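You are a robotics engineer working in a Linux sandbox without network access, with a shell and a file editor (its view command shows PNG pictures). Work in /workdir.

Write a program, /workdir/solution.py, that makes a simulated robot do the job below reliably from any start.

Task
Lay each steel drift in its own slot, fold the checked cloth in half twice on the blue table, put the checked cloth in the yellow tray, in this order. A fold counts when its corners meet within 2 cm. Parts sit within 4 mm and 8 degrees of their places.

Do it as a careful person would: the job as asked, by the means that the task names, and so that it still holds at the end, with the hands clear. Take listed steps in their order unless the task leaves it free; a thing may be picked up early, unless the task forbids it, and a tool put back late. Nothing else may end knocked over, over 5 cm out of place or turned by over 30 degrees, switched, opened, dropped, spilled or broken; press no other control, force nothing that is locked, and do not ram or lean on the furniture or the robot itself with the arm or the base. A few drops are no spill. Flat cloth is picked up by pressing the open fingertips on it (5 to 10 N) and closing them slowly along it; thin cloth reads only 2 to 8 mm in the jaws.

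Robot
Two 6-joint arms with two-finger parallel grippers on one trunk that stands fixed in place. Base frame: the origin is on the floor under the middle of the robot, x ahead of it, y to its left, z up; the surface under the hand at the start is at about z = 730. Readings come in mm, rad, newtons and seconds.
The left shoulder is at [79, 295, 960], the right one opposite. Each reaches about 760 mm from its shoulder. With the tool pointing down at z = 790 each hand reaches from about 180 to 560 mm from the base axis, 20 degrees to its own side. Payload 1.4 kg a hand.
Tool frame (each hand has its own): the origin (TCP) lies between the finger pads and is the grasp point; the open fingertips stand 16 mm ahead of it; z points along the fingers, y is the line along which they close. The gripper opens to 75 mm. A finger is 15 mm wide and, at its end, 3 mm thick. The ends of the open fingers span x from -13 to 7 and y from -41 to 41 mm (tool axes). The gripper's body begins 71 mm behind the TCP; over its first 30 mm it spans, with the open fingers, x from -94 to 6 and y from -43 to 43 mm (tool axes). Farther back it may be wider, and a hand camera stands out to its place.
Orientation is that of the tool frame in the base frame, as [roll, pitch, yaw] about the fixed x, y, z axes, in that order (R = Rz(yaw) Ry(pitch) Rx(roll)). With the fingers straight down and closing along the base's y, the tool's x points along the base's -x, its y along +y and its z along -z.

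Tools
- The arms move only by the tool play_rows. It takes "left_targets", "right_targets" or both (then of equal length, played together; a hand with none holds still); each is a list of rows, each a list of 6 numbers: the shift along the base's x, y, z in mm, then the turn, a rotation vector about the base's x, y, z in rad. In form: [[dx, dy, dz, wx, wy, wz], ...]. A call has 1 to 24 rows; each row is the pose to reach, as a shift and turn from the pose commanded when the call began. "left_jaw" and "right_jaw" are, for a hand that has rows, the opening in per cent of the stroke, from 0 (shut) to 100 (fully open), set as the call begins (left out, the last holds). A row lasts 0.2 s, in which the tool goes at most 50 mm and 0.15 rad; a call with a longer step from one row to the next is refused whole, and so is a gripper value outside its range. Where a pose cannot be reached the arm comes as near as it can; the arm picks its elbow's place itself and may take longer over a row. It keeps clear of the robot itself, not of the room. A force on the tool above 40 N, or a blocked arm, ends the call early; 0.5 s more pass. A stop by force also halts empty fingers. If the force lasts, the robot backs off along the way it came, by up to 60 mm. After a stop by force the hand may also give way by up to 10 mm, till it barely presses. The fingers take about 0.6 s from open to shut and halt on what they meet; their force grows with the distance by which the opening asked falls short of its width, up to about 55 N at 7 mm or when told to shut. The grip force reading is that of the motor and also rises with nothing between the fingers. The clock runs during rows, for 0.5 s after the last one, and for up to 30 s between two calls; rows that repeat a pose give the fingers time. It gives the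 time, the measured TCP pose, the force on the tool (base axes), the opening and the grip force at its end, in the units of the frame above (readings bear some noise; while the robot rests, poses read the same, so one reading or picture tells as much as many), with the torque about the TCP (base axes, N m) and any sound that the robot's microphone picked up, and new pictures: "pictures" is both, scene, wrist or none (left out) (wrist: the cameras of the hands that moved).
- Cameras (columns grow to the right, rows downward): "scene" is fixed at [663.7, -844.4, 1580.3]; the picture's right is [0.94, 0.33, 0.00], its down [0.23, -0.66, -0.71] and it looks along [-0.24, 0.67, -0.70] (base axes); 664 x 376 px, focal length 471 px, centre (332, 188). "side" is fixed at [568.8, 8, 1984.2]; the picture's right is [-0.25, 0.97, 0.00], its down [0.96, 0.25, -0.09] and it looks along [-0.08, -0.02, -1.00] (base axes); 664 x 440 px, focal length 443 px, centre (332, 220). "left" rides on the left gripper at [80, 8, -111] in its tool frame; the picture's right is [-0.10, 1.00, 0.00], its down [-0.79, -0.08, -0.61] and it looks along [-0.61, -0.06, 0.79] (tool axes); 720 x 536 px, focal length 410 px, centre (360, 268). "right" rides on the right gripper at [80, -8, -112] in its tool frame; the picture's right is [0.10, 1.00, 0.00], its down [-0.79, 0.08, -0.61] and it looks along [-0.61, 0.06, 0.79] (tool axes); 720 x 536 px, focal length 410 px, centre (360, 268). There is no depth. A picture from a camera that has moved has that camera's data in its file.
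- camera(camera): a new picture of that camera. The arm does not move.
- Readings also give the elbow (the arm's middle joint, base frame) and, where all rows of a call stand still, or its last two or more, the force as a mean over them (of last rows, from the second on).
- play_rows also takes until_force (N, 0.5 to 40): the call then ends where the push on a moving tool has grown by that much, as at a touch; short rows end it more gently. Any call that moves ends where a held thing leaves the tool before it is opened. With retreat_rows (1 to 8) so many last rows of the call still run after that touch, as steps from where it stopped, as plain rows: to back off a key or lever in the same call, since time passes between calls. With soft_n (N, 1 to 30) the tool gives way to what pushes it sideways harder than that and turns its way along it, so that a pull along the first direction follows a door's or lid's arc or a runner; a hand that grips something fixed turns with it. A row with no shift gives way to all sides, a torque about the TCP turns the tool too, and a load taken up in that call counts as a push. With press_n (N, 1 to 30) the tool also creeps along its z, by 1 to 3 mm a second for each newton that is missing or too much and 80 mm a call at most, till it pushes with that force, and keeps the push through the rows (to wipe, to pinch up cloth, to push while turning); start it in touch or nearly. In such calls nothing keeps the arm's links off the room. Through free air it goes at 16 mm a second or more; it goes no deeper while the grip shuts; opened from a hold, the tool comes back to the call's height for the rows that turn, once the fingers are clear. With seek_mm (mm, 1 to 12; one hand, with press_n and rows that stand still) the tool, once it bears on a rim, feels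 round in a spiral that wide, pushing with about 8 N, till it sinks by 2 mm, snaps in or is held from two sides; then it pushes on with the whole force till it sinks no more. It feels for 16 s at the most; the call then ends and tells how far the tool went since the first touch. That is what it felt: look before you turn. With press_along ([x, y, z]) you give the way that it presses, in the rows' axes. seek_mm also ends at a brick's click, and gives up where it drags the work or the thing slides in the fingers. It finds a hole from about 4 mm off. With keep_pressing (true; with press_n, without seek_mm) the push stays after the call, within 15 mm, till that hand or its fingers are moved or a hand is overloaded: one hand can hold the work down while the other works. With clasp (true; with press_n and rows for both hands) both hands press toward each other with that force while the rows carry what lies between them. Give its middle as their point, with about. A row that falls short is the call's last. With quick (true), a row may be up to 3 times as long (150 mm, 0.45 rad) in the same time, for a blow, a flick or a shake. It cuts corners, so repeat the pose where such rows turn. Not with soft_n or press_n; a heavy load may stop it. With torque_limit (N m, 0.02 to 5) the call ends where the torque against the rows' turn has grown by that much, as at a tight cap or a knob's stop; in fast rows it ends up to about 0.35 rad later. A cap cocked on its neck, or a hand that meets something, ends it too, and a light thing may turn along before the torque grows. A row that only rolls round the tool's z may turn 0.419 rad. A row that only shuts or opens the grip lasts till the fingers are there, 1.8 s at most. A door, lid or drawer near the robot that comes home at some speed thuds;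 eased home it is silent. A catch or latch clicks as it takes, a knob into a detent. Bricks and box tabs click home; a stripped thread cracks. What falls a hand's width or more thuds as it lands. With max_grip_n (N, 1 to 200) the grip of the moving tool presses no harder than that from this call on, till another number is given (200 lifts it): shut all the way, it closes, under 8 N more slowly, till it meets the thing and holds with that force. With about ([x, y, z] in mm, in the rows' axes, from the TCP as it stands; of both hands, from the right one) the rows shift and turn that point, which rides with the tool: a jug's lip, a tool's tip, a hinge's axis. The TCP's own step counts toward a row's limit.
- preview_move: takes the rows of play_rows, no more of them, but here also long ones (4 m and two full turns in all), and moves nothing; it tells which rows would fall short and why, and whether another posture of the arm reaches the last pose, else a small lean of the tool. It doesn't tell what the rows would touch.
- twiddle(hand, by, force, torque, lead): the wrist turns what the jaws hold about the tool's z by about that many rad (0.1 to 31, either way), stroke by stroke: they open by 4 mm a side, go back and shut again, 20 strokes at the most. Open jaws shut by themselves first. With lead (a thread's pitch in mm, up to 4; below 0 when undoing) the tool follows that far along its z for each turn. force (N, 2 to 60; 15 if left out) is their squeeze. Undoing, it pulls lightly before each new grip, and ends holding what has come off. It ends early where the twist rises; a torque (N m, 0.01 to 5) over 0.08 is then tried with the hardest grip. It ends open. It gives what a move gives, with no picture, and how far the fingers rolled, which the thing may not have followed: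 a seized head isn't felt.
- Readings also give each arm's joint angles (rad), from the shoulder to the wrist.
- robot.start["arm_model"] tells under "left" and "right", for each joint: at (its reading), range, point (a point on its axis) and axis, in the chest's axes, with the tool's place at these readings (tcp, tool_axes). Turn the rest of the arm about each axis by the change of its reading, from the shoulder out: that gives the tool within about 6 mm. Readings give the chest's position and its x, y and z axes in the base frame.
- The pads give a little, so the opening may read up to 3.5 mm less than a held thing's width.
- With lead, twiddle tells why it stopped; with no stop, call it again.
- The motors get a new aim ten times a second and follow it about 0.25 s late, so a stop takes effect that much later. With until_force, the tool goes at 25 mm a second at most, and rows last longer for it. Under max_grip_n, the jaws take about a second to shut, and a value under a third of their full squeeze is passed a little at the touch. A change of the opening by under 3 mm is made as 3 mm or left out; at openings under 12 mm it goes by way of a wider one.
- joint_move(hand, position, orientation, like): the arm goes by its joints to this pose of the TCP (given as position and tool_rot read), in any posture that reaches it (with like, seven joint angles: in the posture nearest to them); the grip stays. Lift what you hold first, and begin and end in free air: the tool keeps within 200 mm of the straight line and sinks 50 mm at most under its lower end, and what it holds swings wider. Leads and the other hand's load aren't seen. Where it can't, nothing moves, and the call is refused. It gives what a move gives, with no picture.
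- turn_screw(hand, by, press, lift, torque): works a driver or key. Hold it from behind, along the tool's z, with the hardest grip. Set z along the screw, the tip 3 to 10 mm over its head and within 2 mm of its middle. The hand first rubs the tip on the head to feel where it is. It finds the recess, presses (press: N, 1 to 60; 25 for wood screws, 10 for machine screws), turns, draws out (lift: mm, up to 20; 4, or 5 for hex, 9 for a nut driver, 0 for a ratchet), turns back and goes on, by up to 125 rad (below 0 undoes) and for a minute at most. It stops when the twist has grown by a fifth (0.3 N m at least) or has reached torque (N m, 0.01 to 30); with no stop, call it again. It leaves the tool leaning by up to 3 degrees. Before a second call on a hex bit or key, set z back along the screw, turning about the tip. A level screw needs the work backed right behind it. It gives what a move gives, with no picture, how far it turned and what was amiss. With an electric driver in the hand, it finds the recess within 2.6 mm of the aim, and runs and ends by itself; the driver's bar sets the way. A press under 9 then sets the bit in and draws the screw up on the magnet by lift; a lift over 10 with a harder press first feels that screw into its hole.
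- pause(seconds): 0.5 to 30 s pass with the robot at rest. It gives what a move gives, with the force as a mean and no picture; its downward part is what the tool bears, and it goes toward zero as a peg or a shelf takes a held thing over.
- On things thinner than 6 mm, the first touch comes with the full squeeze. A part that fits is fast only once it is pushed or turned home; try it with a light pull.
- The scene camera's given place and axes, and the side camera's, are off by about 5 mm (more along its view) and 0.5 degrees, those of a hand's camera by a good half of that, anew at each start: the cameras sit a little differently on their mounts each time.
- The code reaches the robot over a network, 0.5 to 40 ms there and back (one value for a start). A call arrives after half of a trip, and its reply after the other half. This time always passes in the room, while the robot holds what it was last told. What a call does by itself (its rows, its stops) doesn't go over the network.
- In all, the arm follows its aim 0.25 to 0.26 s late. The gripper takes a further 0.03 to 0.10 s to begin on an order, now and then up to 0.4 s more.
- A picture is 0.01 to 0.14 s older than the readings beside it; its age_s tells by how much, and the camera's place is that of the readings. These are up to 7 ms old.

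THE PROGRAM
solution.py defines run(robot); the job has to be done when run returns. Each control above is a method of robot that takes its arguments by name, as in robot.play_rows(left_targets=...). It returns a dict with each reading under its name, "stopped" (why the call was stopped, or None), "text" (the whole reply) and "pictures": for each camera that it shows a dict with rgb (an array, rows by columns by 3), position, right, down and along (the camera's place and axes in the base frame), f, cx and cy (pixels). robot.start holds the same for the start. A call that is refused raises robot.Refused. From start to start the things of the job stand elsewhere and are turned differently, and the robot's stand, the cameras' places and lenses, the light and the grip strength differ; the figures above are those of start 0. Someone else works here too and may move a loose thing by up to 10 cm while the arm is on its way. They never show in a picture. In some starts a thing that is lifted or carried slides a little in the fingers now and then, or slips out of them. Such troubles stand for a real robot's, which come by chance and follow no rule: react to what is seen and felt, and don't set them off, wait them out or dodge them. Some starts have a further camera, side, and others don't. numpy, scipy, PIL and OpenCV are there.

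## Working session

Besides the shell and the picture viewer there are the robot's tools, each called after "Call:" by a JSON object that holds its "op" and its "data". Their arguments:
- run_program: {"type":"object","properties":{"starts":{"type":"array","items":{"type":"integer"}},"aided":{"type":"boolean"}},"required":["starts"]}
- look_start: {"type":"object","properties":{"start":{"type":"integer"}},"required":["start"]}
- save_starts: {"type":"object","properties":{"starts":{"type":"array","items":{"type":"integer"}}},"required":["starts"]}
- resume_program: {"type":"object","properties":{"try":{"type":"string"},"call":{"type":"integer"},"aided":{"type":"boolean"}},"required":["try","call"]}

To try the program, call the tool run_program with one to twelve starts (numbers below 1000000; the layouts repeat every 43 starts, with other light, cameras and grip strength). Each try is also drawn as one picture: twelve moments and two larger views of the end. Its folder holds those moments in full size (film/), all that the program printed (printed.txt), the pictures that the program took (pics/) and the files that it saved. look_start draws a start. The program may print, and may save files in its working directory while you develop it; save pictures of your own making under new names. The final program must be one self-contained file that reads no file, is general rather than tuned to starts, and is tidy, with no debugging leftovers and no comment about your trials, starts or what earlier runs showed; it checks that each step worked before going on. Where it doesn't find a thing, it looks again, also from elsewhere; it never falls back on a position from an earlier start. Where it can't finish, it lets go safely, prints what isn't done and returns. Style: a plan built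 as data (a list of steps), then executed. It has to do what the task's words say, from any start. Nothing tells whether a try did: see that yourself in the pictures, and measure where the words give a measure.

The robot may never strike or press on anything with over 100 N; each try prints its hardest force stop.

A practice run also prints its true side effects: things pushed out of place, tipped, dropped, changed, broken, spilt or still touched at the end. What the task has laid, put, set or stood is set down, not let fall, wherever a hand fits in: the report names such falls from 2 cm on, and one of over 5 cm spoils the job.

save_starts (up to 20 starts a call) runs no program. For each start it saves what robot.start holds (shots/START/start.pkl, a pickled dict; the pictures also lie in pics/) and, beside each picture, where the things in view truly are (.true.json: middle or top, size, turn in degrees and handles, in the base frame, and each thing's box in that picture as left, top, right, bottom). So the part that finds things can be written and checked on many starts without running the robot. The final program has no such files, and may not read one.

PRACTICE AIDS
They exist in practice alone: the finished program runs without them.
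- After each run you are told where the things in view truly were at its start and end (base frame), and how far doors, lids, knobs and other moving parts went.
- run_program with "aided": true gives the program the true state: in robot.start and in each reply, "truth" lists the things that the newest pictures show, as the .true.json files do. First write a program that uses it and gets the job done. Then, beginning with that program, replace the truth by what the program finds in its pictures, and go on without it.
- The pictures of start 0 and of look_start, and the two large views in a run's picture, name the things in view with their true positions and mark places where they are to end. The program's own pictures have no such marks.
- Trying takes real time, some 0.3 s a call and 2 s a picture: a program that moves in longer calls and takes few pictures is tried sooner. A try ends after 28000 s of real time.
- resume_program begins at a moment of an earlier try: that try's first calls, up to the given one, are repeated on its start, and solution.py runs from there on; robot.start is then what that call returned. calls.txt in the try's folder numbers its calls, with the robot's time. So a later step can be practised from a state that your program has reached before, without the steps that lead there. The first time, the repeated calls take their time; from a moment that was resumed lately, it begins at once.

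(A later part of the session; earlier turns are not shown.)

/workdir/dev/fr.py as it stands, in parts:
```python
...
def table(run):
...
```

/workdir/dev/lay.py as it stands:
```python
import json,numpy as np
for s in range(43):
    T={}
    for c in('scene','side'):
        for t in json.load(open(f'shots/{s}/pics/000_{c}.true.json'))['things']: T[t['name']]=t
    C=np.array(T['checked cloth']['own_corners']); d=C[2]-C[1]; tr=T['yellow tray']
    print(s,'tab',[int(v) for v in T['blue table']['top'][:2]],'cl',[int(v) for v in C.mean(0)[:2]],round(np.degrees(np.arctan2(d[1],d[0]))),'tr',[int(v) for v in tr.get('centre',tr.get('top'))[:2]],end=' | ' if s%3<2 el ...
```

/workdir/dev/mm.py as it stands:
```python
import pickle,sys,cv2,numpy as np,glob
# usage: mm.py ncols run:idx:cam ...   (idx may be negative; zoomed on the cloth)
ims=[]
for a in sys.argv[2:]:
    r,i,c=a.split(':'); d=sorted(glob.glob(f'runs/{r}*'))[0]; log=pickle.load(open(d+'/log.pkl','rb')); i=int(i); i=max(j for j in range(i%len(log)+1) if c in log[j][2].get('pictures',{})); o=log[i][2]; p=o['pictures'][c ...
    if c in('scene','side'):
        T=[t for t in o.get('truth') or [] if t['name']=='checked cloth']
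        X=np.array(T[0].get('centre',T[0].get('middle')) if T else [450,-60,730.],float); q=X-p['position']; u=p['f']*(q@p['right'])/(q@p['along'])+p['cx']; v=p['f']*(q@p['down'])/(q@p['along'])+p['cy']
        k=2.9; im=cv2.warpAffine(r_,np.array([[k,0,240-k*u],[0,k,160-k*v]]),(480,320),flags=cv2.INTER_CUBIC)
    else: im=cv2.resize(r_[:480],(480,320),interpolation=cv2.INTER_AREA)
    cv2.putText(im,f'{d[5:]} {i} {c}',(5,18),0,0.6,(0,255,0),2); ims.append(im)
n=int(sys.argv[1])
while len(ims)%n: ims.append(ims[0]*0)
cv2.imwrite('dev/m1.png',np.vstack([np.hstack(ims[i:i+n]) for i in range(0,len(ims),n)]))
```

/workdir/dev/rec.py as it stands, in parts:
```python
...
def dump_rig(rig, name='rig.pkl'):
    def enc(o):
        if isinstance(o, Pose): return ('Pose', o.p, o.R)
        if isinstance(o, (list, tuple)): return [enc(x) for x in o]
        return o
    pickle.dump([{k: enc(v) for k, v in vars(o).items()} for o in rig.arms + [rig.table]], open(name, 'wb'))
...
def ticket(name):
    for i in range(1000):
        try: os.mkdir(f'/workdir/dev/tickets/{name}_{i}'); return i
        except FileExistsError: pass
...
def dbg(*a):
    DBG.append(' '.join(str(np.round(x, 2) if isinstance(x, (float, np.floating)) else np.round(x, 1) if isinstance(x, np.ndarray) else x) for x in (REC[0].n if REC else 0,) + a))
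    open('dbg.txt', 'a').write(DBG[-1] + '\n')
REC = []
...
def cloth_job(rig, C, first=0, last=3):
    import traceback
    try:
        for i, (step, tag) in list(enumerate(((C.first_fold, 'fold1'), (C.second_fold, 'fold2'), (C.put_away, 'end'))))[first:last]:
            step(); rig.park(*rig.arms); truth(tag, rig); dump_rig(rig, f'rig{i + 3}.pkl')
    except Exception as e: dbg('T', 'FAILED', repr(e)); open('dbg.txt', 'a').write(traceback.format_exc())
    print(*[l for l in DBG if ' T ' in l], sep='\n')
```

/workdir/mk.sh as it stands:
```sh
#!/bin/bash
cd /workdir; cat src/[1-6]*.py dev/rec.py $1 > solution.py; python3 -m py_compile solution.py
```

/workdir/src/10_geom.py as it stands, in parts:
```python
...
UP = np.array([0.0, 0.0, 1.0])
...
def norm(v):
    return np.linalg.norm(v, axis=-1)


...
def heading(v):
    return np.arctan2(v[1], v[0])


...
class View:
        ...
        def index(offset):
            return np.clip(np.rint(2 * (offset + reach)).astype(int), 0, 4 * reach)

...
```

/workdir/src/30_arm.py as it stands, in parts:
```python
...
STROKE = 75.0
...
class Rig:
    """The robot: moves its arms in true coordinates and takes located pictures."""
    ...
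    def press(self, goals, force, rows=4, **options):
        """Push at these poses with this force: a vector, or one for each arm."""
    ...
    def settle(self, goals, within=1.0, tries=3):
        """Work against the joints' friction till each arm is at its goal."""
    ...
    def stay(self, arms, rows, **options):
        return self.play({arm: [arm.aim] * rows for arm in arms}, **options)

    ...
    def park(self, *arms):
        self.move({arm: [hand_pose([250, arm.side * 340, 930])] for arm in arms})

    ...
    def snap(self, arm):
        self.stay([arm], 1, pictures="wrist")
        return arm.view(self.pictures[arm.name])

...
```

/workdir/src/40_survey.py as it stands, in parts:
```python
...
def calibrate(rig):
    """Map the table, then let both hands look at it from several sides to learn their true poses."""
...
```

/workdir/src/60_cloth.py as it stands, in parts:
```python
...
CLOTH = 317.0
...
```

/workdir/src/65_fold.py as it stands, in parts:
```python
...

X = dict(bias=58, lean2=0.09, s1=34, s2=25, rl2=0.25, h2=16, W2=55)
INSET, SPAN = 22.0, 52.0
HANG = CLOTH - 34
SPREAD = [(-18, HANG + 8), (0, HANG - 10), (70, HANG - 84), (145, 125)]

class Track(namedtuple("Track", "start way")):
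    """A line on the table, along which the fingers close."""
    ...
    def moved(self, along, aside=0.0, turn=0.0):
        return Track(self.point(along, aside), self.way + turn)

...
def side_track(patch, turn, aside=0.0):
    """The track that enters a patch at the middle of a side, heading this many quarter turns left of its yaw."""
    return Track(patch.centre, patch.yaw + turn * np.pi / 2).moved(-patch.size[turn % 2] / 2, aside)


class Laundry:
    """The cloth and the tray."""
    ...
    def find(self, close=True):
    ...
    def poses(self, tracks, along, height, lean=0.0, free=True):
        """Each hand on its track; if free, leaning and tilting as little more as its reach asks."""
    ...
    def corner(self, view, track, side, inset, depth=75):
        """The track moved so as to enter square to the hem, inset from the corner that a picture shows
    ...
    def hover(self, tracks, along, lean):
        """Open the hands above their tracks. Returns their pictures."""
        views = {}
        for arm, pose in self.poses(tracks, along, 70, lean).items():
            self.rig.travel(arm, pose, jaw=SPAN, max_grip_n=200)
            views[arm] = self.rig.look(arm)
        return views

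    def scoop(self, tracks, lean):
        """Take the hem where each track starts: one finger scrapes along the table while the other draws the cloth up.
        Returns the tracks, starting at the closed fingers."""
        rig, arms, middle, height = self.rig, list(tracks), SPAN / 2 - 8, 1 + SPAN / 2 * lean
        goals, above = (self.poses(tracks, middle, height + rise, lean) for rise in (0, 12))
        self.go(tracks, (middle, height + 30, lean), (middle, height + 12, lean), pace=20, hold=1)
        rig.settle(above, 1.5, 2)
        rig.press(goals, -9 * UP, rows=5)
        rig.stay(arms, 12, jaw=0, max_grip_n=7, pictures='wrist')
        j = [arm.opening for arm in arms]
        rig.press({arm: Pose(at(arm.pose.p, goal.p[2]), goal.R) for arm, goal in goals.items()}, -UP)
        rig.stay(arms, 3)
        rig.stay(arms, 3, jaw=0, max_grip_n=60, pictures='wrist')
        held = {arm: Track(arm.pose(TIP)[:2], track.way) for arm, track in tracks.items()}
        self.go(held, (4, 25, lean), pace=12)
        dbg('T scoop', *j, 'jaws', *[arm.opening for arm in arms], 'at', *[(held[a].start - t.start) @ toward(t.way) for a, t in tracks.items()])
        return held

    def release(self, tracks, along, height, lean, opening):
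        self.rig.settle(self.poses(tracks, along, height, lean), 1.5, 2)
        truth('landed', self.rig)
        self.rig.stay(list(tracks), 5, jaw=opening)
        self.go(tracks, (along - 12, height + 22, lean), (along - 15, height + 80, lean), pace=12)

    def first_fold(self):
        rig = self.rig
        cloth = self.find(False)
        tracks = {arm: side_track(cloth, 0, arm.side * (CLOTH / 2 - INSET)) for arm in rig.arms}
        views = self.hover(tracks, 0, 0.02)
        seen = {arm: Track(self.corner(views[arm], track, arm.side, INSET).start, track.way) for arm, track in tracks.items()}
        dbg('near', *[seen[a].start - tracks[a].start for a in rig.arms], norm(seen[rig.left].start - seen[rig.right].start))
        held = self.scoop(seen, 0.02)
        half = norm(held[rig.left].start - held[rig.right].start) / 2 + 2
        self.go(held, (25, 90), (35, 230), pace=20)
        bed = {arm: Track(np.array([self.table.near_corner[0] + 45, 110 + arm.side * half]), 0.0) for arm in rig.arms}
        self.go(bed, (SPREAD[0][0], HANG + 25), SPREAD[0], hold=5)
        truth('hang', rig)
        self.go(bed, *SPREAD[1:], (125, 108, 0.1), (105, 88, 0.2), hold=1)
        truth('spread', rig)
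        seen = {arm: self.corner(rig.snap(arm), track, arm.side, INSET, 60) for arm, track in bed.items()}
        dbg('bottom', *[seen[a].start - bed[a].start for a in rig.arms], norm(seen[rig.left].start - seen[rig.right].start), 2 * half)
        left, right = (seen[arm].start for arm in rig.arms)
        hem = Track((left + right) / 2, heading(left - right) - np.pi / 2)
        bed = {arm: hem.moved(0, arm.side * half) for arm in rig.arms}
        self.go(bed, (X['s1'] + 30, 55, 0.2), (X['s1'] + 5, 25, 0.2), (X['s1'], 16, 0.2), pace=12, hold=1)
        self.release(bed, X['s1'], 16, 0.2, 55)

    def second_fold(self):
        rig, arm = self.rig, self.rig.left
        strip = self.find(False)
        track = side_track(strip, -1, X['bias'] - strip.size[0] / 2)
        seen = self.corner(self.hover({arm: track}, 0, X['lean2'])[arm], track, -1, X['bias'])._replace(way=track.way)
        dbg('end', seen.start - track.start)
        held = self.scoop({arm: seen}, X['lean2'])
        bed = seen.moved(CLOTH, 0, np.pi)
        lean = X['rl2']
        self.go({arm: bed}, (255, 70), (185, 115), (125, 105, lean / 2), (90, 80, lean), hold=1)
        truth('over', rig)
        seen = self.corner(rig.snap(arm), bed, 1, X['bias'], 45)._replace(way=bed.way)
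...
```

```bash
cd /workdir; cp src/65_fold.py dev/old_fold_v4.py; python3 - <<'E'
s=open('src/65_fold.py').read()
a=s.index("    def release(self"); 
new='''    def release(self, tracks, along, height, lean, opening):
        self.rig.settle(self.poses(tracks, along, height, lean), 1.5, 2)
        truth('landed', self.rig)
        if X['back']:
            self.go(tracks, (along + opening / 2, height, lean), pace=8, jaw=opening, hold=3)
        else:
            self.rig.stay(list(tracks), 5, jaw=opening)
        truth('opened', self.rig)
        low = X['low'] + opening / 2 * abs(np.sin(lean))
        self.go(tracks, (along - 5, low, lean), (-opening / 2 - 5, low, lean), (-opening / 2 - 5, 70, lean), pace=12)

    def first_fold(self):
        rig = self.rig
        cloth = self.find(False)
        tracks = {arm: side_track(cloth, 0, arm.side * (CLOTH / 2 - INSET)) for arm in rig.arms}
        views = self.hover(tracks, 0, 0.02)
        seen = {arm: Track(self.corner(views[arm], track, arm.side, INSET).start, track.way) for arm, track in tracks.items()}
        dbg('near', *[seen[a].start - tracks[a].start for a in rig.arms], norm(seen[rig.left].start - seen[rig.right].start))
        held = self.scoop(seen, 0.02)
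        half = norm(held[rig.left].start - held[rig.right].start) / 2 + 2
        self.go(held, (25, 90), (35, 230), pace=20)
        hem = Track(np.array([max(self.table.near_corner[0] + 195, 445), 80]), np.pi)
        bed = {arm: hem.moved(0, -arm.side * half) for arm in rig.arms}
        self.go(bed, (SPREAD[0][0], HANG + 30), SPREAD[0], hold=5)
        truth('hang', rig)
        self.go(bed, *SPREAD[1:], (135, 108), (110, 88), hold=1)
        truth('spread', rig)
        seen = {arm: self.corner(rig.snap(arm), track, -arm.side, INSET, 60) for arm, track in bed.items()}
        dbg('bottom', *[seen[a].start - bed[a].start for a in rig.arms], norm(seen[rig.left].start - seen[rig.right].start), 2 * half)
        left, right = (seen[arm].start for arm in rig.arms)
        hem = Track((left + right) / 2, heading(left - right) + np.pi / 2)
        bed = {arm: hem.moved(0, -arm.side * half) for arm in rig.arms}
        self.go(bed, (X['s1'] + 30, 55), (X['s1'] + 5, 25), (X['s1'], X['h1']), pace=12, hold=1)
        self.release(bed, X['s1'], X['h1'], 0.0, X['W1'])
        truth('fold1', rig)
        for aside in (110, 0):
            arms = rig.arms if aside else [rig.left]
            nose = {arm: hem.moved(CLOTH / 2 - 14, -arm.side * aside, np.pi / 2) for arm in arms}
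            self.go(nose, (0, 70), (0, 35), pace=25, jaw=STROKE)
            rig.settle(self.poses(nose, 0, 30), 2, 1)
            self.go(nose, (0, 8), pace=8)
            rig.press(self.poses(nose, 0, 2), -4 * UP, rows=3)
            self.go(nose, (0, 30), (0, 70), pace=25)
            if aside:
                truth('fold1', rig)
                rig.park(rig.right)

    def second_fold(self):
        rig, arm = self.rig, self.rig.left
        strip = self.find(False)
        dbg('strip', *strip)
        track = side_track(strip, 1, X['bias'] - strip.size[0] / 2)
        seen = self.corner(self.hover({arm: track}, 0, X['lean2'])[arm], track, -1, X['bias'])._replace(way=track.way)
        dbg('end', seen.start - track.start)
        held = self.scoop({arm: seen}, X['lean2'], X['soft'])
        bed = seen.moved(CLOTH, 0, np.pi)
        lean = X['rl2']
        self.go({arm: bed}, (245, 75, 0.1), (190, 110, 0.2), (125, 108, lean / 2), (100, 88, lean / 2), hold=1)
        truth('over', rig)
        seen = self.corner(rig.snap(arm), bed, 1, X['bias'], 45)._replace(way=bed.way)
        dbg('other end', seen.start - bed.start)
        self.go({arm: seen}, (X['s2'] + 35, 65, lean), (X['s2'] + 6, 28, lean), (X['s2'], X['h2'], lean), pace=12, hold=1)
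        self.release({arm: seen}, X['s2'], X['h2'], lean, X['W2'])

    def put_away(self):
        pass
'''
s=s[:a]+new
s=s.replace("X = dict(bias=58, lean2=0.09, s1=34, s2=25, rl2=0.25, h2=16, W2=55)","X = dict(bias=70, lean2=0.09, s1=34, h1=12, W1=40, back=0, low=8, s2=34, rl2=0.7, h2=14, W2=30, soft=1)")
s=s.replace("SPREAD = [(-18, HANG + 8), (0, HANG - 10), (70, HANG - 84), (145, 125)]","SPREAD = [(-32, HANG + 20), (33, HANG - 14), (90, HANG - 84), (155, 125)]")
s=s.replace("def scoop(self, tracks, lean):","def scoop(self, tracks, lean, soft=1):").replace("rig.stay(arms, 12, jaw=0, max_grip_n=7, pictures='wrist')","rig.stay(arms, 12, jaw=0, max_grip_n=7 if soft else 60, pictures='wrist')")
open('src/65_fold.py','w').write(s)
E
cat > dev/e30.py <<'E'
VAR = [dict(h1=12, W1=40, back=0, soft=1, rl2=0.7), dict(h1=12, W1=40, back=1, soft=0, rl2=0.7), dict(h1=22, W1=60, back=0, soft=0, rl2=0.35)]
def go(R):
    rig = Rig(R); calibrate(rig); dbg('board', np.array([600., 300, 746]), 0.0); dump_rig(rig, 'rig2.pkl')
    k = ticket('s'); X.update(VAR[k % len(VAR)]); print('variant', k % len(VAR))
    cloth_job(rig, Laundry(rig, None), 0, 2)
E
cat >> dev/rec.py <<'E'

def truth(tag, rig, pictures='both'):
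    R = REC[0]
    if not R.truth: return
    rig.stay(rig.arms, 1, pictures=pictures); t = R.truth['checked cloth']; c = np.array(t['own_corners'])
    rel = lambda v: ','.join(str(int(x)) for x in v); worst = int(norm(c[:, None] - c).max())
    if tag == 'opened': tag = 'fold1' if worst > 200 else 'fold2'
    if tag == 'fold1': dbg('T', tag, 'L', rel(c[0] - c[3]), 'R', rel(c[1] - c[2]), 'top', int(t['top_z'] - 730))
    elif tag in ('fold2', 'end'): dbg('T', tag, *[rel(c[i] - c[3]) for i in (0, 1, 2)], 'ALL', worst, 'top', int(t['top_z'] - 730))
    else: dbg('t', tag, *[rel(p - [0, 0, 731]) for p in c], 'jaws', *[a.opening for a in rig.arms])
E
./mk.sh dev/e30.py; python3 dev/lay.py | head -50
```

```text
0 tab [545, -15] cl [494, -94] 8 tr [422, -390] | 1 tab [545, 35] cl [487, -34] 7 tr [429, -353] | 2 tab [595, -15] cl [518, -72] 8 tr [495, -387]
3 tab [545, 35] cl [437, -30] 9 tr [479, -329] | 4 tab [595, 35] cl [516, -30] 11 tr [560, -338] | 5 tab [545, -15] cl [521, -91] 6 tr [504, -377]
6 tab [545, -15] cl [487, -84] 7 tr [534, -403] | 7 tab [545, 35] cl [450, -38] 3 tr [461, -355] | 8 tab [595, 35] cl [564, -28] 2 tr [587, -342]
9 tab [545, 35] cl [487, -34] 7 tr [568, -346] | 10 tab [595, -15] cl [537, -84] 7 tr [522, -403] | 11 tab [595, 35] cl [548, -40] 8 tr [542, -329]
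12 tab [595, -15] cl [603, -86] 4 tr [562, -370] | 13 tab [595, 35] cl [537, -34] 7 tr [587, -355] | 14 tab [495, 35] cl [443, -48] 8 tr [374, -344]
15 tab [595, -65] cl [576, -138] 5 tr [439, -448] | 16 tab [595, 35] cl [506, -25] 10 tr [613, -318] | 17 tab [495, 35] cl [480, -16] 5 tr [390, -348]
18 tab [495, -15] cl [437, -84] 7 tr [510, -387] | 19 tab [495, 35] cl [476, -14] 14 tr [377, -344] | 20 tab [545, 85] cl [487, 15] 7 tr [602, -293]
21 tab [495, 35] cl [437, -34] 7 tr [471, -320] | 22 tab [545, -15] cl [487, -84] 7 tr [464, -406] | 23 tab [545, -65] cl [466, -125] 0 tr [386, -449]
24 tab [545, -15] cl [468, -83] 9 tr [429, -382] | 25 tab [545, -15] cl [494, -92] 8 tr [483, -386] | 26 tab [545, -15] cl [487, -84] 7 tr [488, -407]
27 tab [495, 35] cl [437, -34] 7 tr [396, -344] | 28 tab [545, -15] cl [473, -68] 4 tr [530, -381] | 29 tab [545, -15] cl [470, -66] 6 tr [483, -405]
30 tab [545, -15] cl [487, -84] 7 tr [502, -407] | 31 tab [545, -15] cl [487, -84] 7 tr [557, -367] | 32 tab [595, -65] cl [487, -137] 7 tr [566, -421]
33 tab [595, 85] cl [588, 33] -1 tr [474, -305] | 34 tab [495, 85] cl [428, 27] 7 tr [400, -293] | 35 tab [545, 85] cl [467, 6] 8 tr [529, -282]
36 tab [595, 35] cl [519, -25] 5 tr [511, -344] | 37 tab [495, 35] cl [404, -37] 8 tr [476, -342] | 38 tab [545, 85] cl [471, 20] 7 tr [444, -292]
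39 tab [595, 35] cl [582, -30] 6 tr [592, -336] | 40 tab [595, -15] cl [537, -84] 7 tr [541, -387] | 41 tab [545, -15] cl [487, -84] 7 tr [427, -397]
42 tab [545, 35] cl [467, -45] 7 tr [509, -340] | 
```

Call:
{"op": "run_program", "data": {"starts": [10,21,5,9,38,12], "aided": true}}

```text
start 10: the program ran to its end; ended at 72 s after 36 calls; force stops 0; side effects: wiper is still touched; picture: runs/071_start10/film.png
truly, at the start (base frame, mm): long drift middle [498.0, 107.0, 738.0], turned -176.0 degrees; medium drift middle [366.0, 319.0, 738.0], turned 79.0 degrees; short drift middle [448.0, 193.0, 738.0], turned -102.0 degrees; stubby drift middle [514.0, 249.0, 738.0], turned 118.0 degrees; tiny drift middle [356.0, 188.0, 738.0], turned -115.0 degrees; checked cloth middle [535.0, -85.0, 731.0], its own corners [[362.0, 53.0, 731.0], [400.0, -260.0, 731.0], [712.0, -223.0, 731.0], [674.0, 91.0, 731.0]], 100% lying open; blue table top [595.0, -15.0, 730.0], turned -90.0 degrees; yellow tray top [522.0, -403.0, 734.0], turned -93.0 degrees; yellow tray middle [522.0, -403.0, 745.0], turned -93.0 degrees
truly, at the end (base frame, mm): long drift middle [498.0, 107.0, 738.0], turned -176.0 degrees; medium drift middle [366.0, 319.0, 738.0], turned 79.0 degrees; short drift middle [448.0, 193.0, 738.0], turned -102.0 degrees; stubby drift middle [514.0, 249.0, 738.0], turned 118.0 degrees; tiny drift middle [356.0, 188.0, 738.0], turned -115.0 degrees; checked cloth middle [461.0, -93.0, 840.0], its own corners [[420.0, 55.0, 969.0], [458.0, -244.0, 965.0], [556.0, -237.0, 731.0], [508.0, 77.0, 731.0]], 35% lying open; blue table top [595.0, -15.0, 730.0], turned -90.0 degrees; yellow tray top [522.0, -403.0, 734.0], turned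 -93.0 degrees; yellow tray middle [522.0, -403.0, 745.0], turned -93.0 degrees
truly, parts that move: door turns from 0 (shut) to 100 (open) degrees: 0 at the start, 0 to 0 on the way, 0 at the end
variant 0
35 T scoop 2.9 2.5 jaws 2.3 2.3 at 23.83 24.86
36 T FAILED Trouble("the cloth is out of the right arm's reach")

start 21: the program ran to its end; ended at 171 s after 92 calls; force stops 0; side effects: none; picture: runs/071_start21/film.png
truly, at the start (base frame, mm): long drift middle [411.0, 333.0, 738.0], turned -94.0 degrees; medium drift middle [276.0, 190.0, 738.0], turned 83.0 degrees; short drift middle [334.0, 220.0, 738.0], turned -89.0 degrees; stubby drift middle [289.0, 422.0, 738.0], turned -81.0 degrees; tiny drift middle [336.0, 382.0, 738.0], turned 85.0 degrees; checked cloth middle [435.0, -35.0, 731.0], its own corners [[262.0, 103.0, 731.0], [300.0, -210.0, 731.0], [612.0, -173.0, 731.0], [575.0, 141.0, 731.0]], 100% lying open; blue table top [495.0, 35.0, 730.0], turned -90.0 degrees; yellow tray top [471.0, -320.0, 734.0], turned -88.0 degrees; yellow tray middle [471.0, -320.0, 745.0], turned -88.0 degrees
truly, at the end (base frame, mm): long drift middle [411.0, 333.0, 738.0], turned -94.0 degrees; medium drift middle [276.0, 190.0, 738.0], turned 83.0 degrees; short drift middle [334.0, 220.0, 738.0], turned -89.0 degrees; stubby drift middle [289.0, 422.0, 738.0], turned -81.0 degrees; tiny drift middle [336.0, 382.0, 738.0], turned 85.0 degrees; checked cloth middle [358.0, 192.0, 743.0], its own corners [[435.0, 252.0, 736.0], [396.0, 286.0, 762.0], [403.0, 260.0, 746.0], [434.0, 260.0, 731.0]], 25% lying open; blue table top [495.0, 35.0, 730.0], turned -90.0 degrees; yellow tray top [471.0, -320.0, 734.0], turned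 -88.0 degrees; yellow tray middle [471.0, -320.0, 745.0], turned -88.0 degrees
variant 2
37 T scoop 2.9 2.6 jaws 2.2 2.5 at 25.23 23.13
51 T fold1 L -21,-13,24 R -16,14,35 top 36
53 T fold1 L 2,-8,5 R -1,2,3 top 25
59 T fold1 L 2,-8,5 R -1,2,3 top 25
67 T fold1 L 1,-8,4 R -1,2,3 top 24
80 T scoop 2.5 jaws 2.5 at 20.09
89 T fold2 0,-8,3 -20,-35,18 -34,-21,19 ALL 44 top 53
92 T fold2 1,-8,5 -38,26,31 -31,0,15 ALL 57 top 54

start 5: the program ran to its end; ended at 168 s after 90 calls; force stops 0; side effects: none; picture: runs/071_start5/film.png
truly, at the start (base frame, mm): long drift middle [358.0, 360.0, 738.0], turned 7.0 degrees; medium drift middle [267.0, 261.0, 738.0], turned 80.0 degrees; short drift middle [380.0, 291.0, 738.0], turned -157.0 degrees; stubby drift middle [299.0, 101.0, 738.0], turned -42.0 degrees; tiny drift middle [431.0, 172.0, 738.0], turned 55.0 degrees; checked cloth middle [520.0, -92.0, 731.0], its own corners [[348.0, 48.0, 731.0], [382.0, -263.0, 731.0], [695.0, -231.0, 731.0], [661.0, 82.0, 731.0]], 100% lying open; blue table top [545.0, -15.0, 730.0], turned -90.0 degrees; yellow tray top [504.0, -377.0, 734.0], turned -92.0 degrees; yellow tray middle [504.0, -377.0, 745.0], turned -92.0 degrees
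truly, at the end (base frame, mm): long drift middle [358.0, 360.0, 738.0], turned 7.0 degrees; medium drift middle [267.0, 261.0, 738.0], turned 80.0 degrees; short drift middle [380.0, 291.0, 738.0], turned -157.0 degrees; stubby drift middle [299.0, 101.0, 738.0], turned -42.0 degrees; tiny drift middle [431.0, 172.0, 738.0], turned 55.0 degrees; checked cloth middle [434.0, 75.0, 734.0], its own corners [[455.0, 239.0, 733.0], [548.0, -51.0, 732.0], [566.0, -42.0, 731.0], [454.0, 246.0, 731.0]], 52% lying open; blue table top [545.0, -15.0, 730.0], turned -90.0 degrees; yellow tray top [504.0, -377.0, 734.0], turned -92.0 degrees; yellow tray middle [504.0, -377.0, 745.0], turned -92.0 degrees
variant 2
36 T scoop 2.5 2.0 jaws 2.5 2.0 at 24.57 25.43
50 T fold1 L -21,-8,33 R -21,-2,4 top 34
52 T fold1 L 0,-8,2 R -19,-7,1 top 21
58 T fold1 L 0,-8,2 R -19,-7,1 top 21
66 T fold1 L 0,-8,2 R -19,-7,1 top 20
79 T scoop 0.0 jaws 0.0 at 28.94
87 T fold1 L 0,-7,3 R -18,-9,1 top 23
90 T fold2 1,-7,2 94,-297,1 112,-288,0 ALL 311 top 19

start 9: the program ran to its end; ended at 169 s after 89 calls; force stops 0; side effects: none; picture: runs/071_start9/film.png
truly, at the start (base frame, mm): long drift middle [384.0, 300.0, 738.0], turned -101.0 degrees; medium drift middle [305.0, 194.0, 738.0], turned -117.0 degrees; short drift middle [472.0, 433.0, 738.0], turned -145.0 degrees; stubby drift middle [292.0, 394.0, 738.0], turned -49.0 degrees; tiny drift middle [446.0, 224.0, 738.0], turned -64.0 degrees; checked cloth middle [485.0, -35.0, 731.0], its own corners [[312.0, 103.0, 731.0], [350.0, -210.0, 731.0], [662.0, -173.0, 731.0], [625.0, 141.0, 731.0]], 100% lying open; blue table top [545.0, 35.0, 730.0], turned -90.0 degrees; yellow tray top [568.0, -346.0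, 734.0], turned -90.0 degrees
truly, at the end (base frame, mm): long drift middle [384.0, 300.0, 738.0], turned -101.0 degrees; medium drift middle [305.0, 194.0, 738.0], turned -118.0 degrees; short drift middle [472.0, 433.0, 738.0], turned -145.0 degrees; stubby drift middle [292.0, 394.0, 738.0], turned -49.0 degrees; tiny drift middle [463.0, 285.0, 738.0], turned -3.0 degrees; checked cloth middle [417.0, 127.0, 734.0], its own corners [[498.0, 267.0, 765.0], [467.0, -39.0, 733.0], [468.0, -41.0, 731.0], [502.0, 270.0, 760.0]], 50% lying open; blue table top [545.0, 35.0, 730.0], turned -90.0 degrees; yellow tray top [568.0, -346.0, 734.0], turned -90.0 degrees; yellow tray middle [568.0, -346.0, 745.0], turned -90.0 degrees
variant 0
37 T scoop 2.9 2.5 jaws 2.2 2.5 at 23.75 21.18
49 T fold1 L -38,-12,14 R -20,17,36 top 43
51 T fold1 L -4,-6,3 R -1,2,2 top 34
57 T fold1 L -1,-6,2 R -1,2,2 top 32
65 T fold1 L -1,-6,2 R -1,2,2 top 32
78 T scoop 0.4 jaws 0.3 at 11.71
86 T fold1 L -1,-5,2 R -1,3,2 top 27
89 T fold2 -4,-3,5 -35,-309,-27 -34,-311,-29 ALL 314 top 35

start 38: the program ran to its end; ended at 166 s after 92 calls; force stops 0; side effects: none; picture: runs/071_start38/film.png
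truly, at the start (base frame, mm): long drift middle [354.0, 254.0, 738.0], turned -88.0 degrees; medium drift middle [426.0, 498.0, 738.0], turned -178.0 degrees; short drift middle [290.0, 276.0, 738.0], turned 89.0 degrees; stubby drift middle [410.0, 327.0, 738.0], turned 91.0 degrees; tiny drift middle [465.0, 287.0, 738.0], turned 38.0 degrees; checked cloth middle [470.0, 20.0, 731.0], its own corners [[296.0, 158.0, 731.0], [335.0, -156.0, 731.0], [647.0, -118.0, 731.0], [609.0, 196.0, 731.0]], 100% lying open; blue table top [545.0, 85.0, 730.0], turned -90.0 degrees; yellow tray top [444.0, -292.0, 734.0], turned -89.0 degrees; yellow tray middle [444.0, -292.0, 745.0], turned -89.0 degrees
truly, at the end (base frame, mm): long drift middle [354.0, 254.0, 738.0], turned -88.0 degrees; medium drift middle [426.0, 498.0, 738.0], turned -178.0 degrees; short drift middle [290.0, 276.0, 738.0], turned 89.0 degrees; stubby drift middle [410.0, 327.0, 738.0], turned 91.0 degrees; tiny drift middle [465.0, 287.0, 738.0], turned 38.0 degrees; checked cloth middle [430.0, 117.0, 740.0], its own corners [[515.0, 188.0, 733.0], [464.0, 211.0, 731.0], [510.0, 19.0, 731.0], [513.0, 188.0, 731.0]], 31% lying open; blue table top [545.0, 85.0, 730.0], turned -90.0 degrees; yellow tray top [444.0, -292.0, 734.0], turned -89.0 degrees; yellow tray middle [444.0, -292.0, 745.0], turned -89.0 degrees
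variant 1
37 T scoop 2.9 2.9 jaws 2.6 2.4 at 24.3 24.15
51 T fold1 L -85,-13,25 R -69,41,9 top 36
53 T fold1 L -2,-1,2 R 2,4,5 top 24
59 T fold1 L -2,-1,2 R 2,4,5 top 23
67 T fold1 L -2,-1,2 R 2,4,5 top 23
80 T scoop 1.9 jaws 1.9 at 16.22
89 T fold2 2,0,2 -44,-27,41 -2,-168,0 ALL 168 top 45
92 T fold2 2,0,2 -49,23,0 -3,-169,0 ALL 197 top 44

start 12: the program ran to its end; ended at 172 s after 89 calls; force stops 0; side effects: none; picture: runs/071_start12/film.png
truly, at the start (base frame, mm): long drift middle [437.0, 168.0, 738.0], turned -92.0 degrees; medium drift middle [354.0, 342.0, 738.0], turned -85.0 degrees; short drift middle [444.0, 367.0, 738.0], turned -108.0 degrees; stubby drift middle [500.0, 348.0, 738.0], turned 96.0 degrees; tiny drift middle [512.0, 120.0, 738.0], turned -132.0 degrees; checked cloth middle [602.0, -88.0, 731.0], its own corners [[433.0, 55.0, 731.0], [459.0, -252.0, 731.0], [774.0, -231.0, 731.0], [747.0, 83.0, 731.0]], 100% lying open; blue table top [595.0, -15.0, 730.0], turned -90.0 degrees; yellow tray top [562.0, -370.0, 734.0], turned -92.0 degrees; yellow tray middle [562.0, -370.0, 745.0], turned -92.0 degrees
truly, at the end (base frame, mm): long drift middle [437.0, 168.0, 738.0], turned -92.0 degrees; medium drift middle [354.0, 342.0, 738.0], turned -85.0 degrees; short drift middle [444.0, 367.0, 738.0], turned -108.0 degrees; stubby drift middle [500.0, 348.0, 738.0], turned 96.0 degrees; tiny drift middle [512.0, 120.0, 738.0], turned -132.0 degrees; checked cloth middle [495.0, 59.0, 737.0], its own corners [[550.0, 217.0, 751.0], [577.0, -79.0, 749.0], [592.0, -84.0, 731.0], [545.0, 222.0, 744.0]], 50% lying open; blue table top [595.0, -15.0, 730.0], turned -90.0 degrees; yellow tray top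 [562.0, -370.0, 734.0], turned -92.0 degrees; yellow tray middle [562.0, -370.0, 745.0], turned -92.0 degrees
truly, parts that move: door turns from 0 (shut) to 100 (open) degrees: 0 at the start, 0 to 0 on the way, 0 at the end
variant 1
37 T scoop 2.7 12.0 jaws 2.1 2.1 at 23.12 18.64
51 T fold1 L -61,-16,19 R -15,9,16 top 40
53 T fold1 L 3,-14,1 R -15,5,18 top 37
59 T fold1 L 8,-12,4 R -15,5,18 top 33
67 T fold1 L 7,-12,5 R -15,5,18 top 33
78 T scoop 0.0 jaws 0.0 at 24.98
86 T fold1 L 7,-4,7 R -14,5,18 top 32
89 T fold2 5,-5,7 32,-301,5 47,-306,-13 ALL 309 top 26
```

```bash
cd /workdir; grep -h -E "bottom|strip| end|hang|spread|landed" runs/071_start{21,5,38}/dbg.txt | cut -c1-130; python3 dev/mm.py 4 071_start21:51:scene 071_start21:53:scene 071_start21:67:scene 071_start21:79:left 071_start38:48:scene 071_start38:51:scene 071_start38:67:scene 071_start38:79:left 071_start5:47:right 071_start5:52:scene 071_start5:71:left 071_start5:78:left
```

```text
40 t hang 457,227,302 462,-78,306 453,-78,19 464,236,24 jaws 2.2 2.5
43 t spread 315,225,85 320,-77,95 424,-83,0 420,235,0 jaws 2.2 2.5
45 bottom [-9.4 -2.9] [-8.1  1.6] 272.81 277.38
49 t landed 386,227,21 389,-78,28 431,-85,0 431,232,0 jaws 2.2 2.5
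69 strip [368.4  84.8] -0.09 [156.2 325.7] 1.0
71 end [14.3 -0.9]
83 other end [-24.9 -26.5]
87 t landed 437,203,5 406,162,12 406,184,4 438,211,0 jaws 2.5 75.0
39 t hang 494,219,294 495,-81,303 526,-69,0 509,231,17 jaws 2.5 2.0
42 t spread 351,221,82 358,-82,94 519,-58,0 473,250,0 jaws 2.5 2.0
44 bottom [ 8.3 24. ] [43.9 27.1] 273.67 274.44
48 t landed 435,240,17 479,-58,31 521,-57,0 484,247,0 jaws 2.5 2.0
68 strip [442.9  91.8] 0.31 [155.9 319.1] 1.01
70 end [-8.5 -4.5]
82 other end [ 12.  -14.7]
85 t landed 461,227,3 551,-62,1 569,-53,0 460,234,0 jaws 0.0 74.6
40 t hang 487,231,316 490,-73,292 494,-71,18 509,244,30 jaws 2.6 2.4
43 t spread 345,233,103 348,-73,85 448,-82,0 462,236,0 jaws 2.6 2.4
45 bottom [ 1.6 -6.6] [-9.7 -5. ] 275.8 277.08
49 t landed 425,227,24 416,-78,9 455,-84,0 476,231,0 jaws 2.6 2.4
69 strip [396.7  77.7] -0.2 [158.8 318.3] 1.02
71 end [3.7 0.8]
83 other end [  5.7 -26.7]
87 t landed 517,188,2 477,185,32 510,20,0 515,188,0 jaws 1.9 74.9
```

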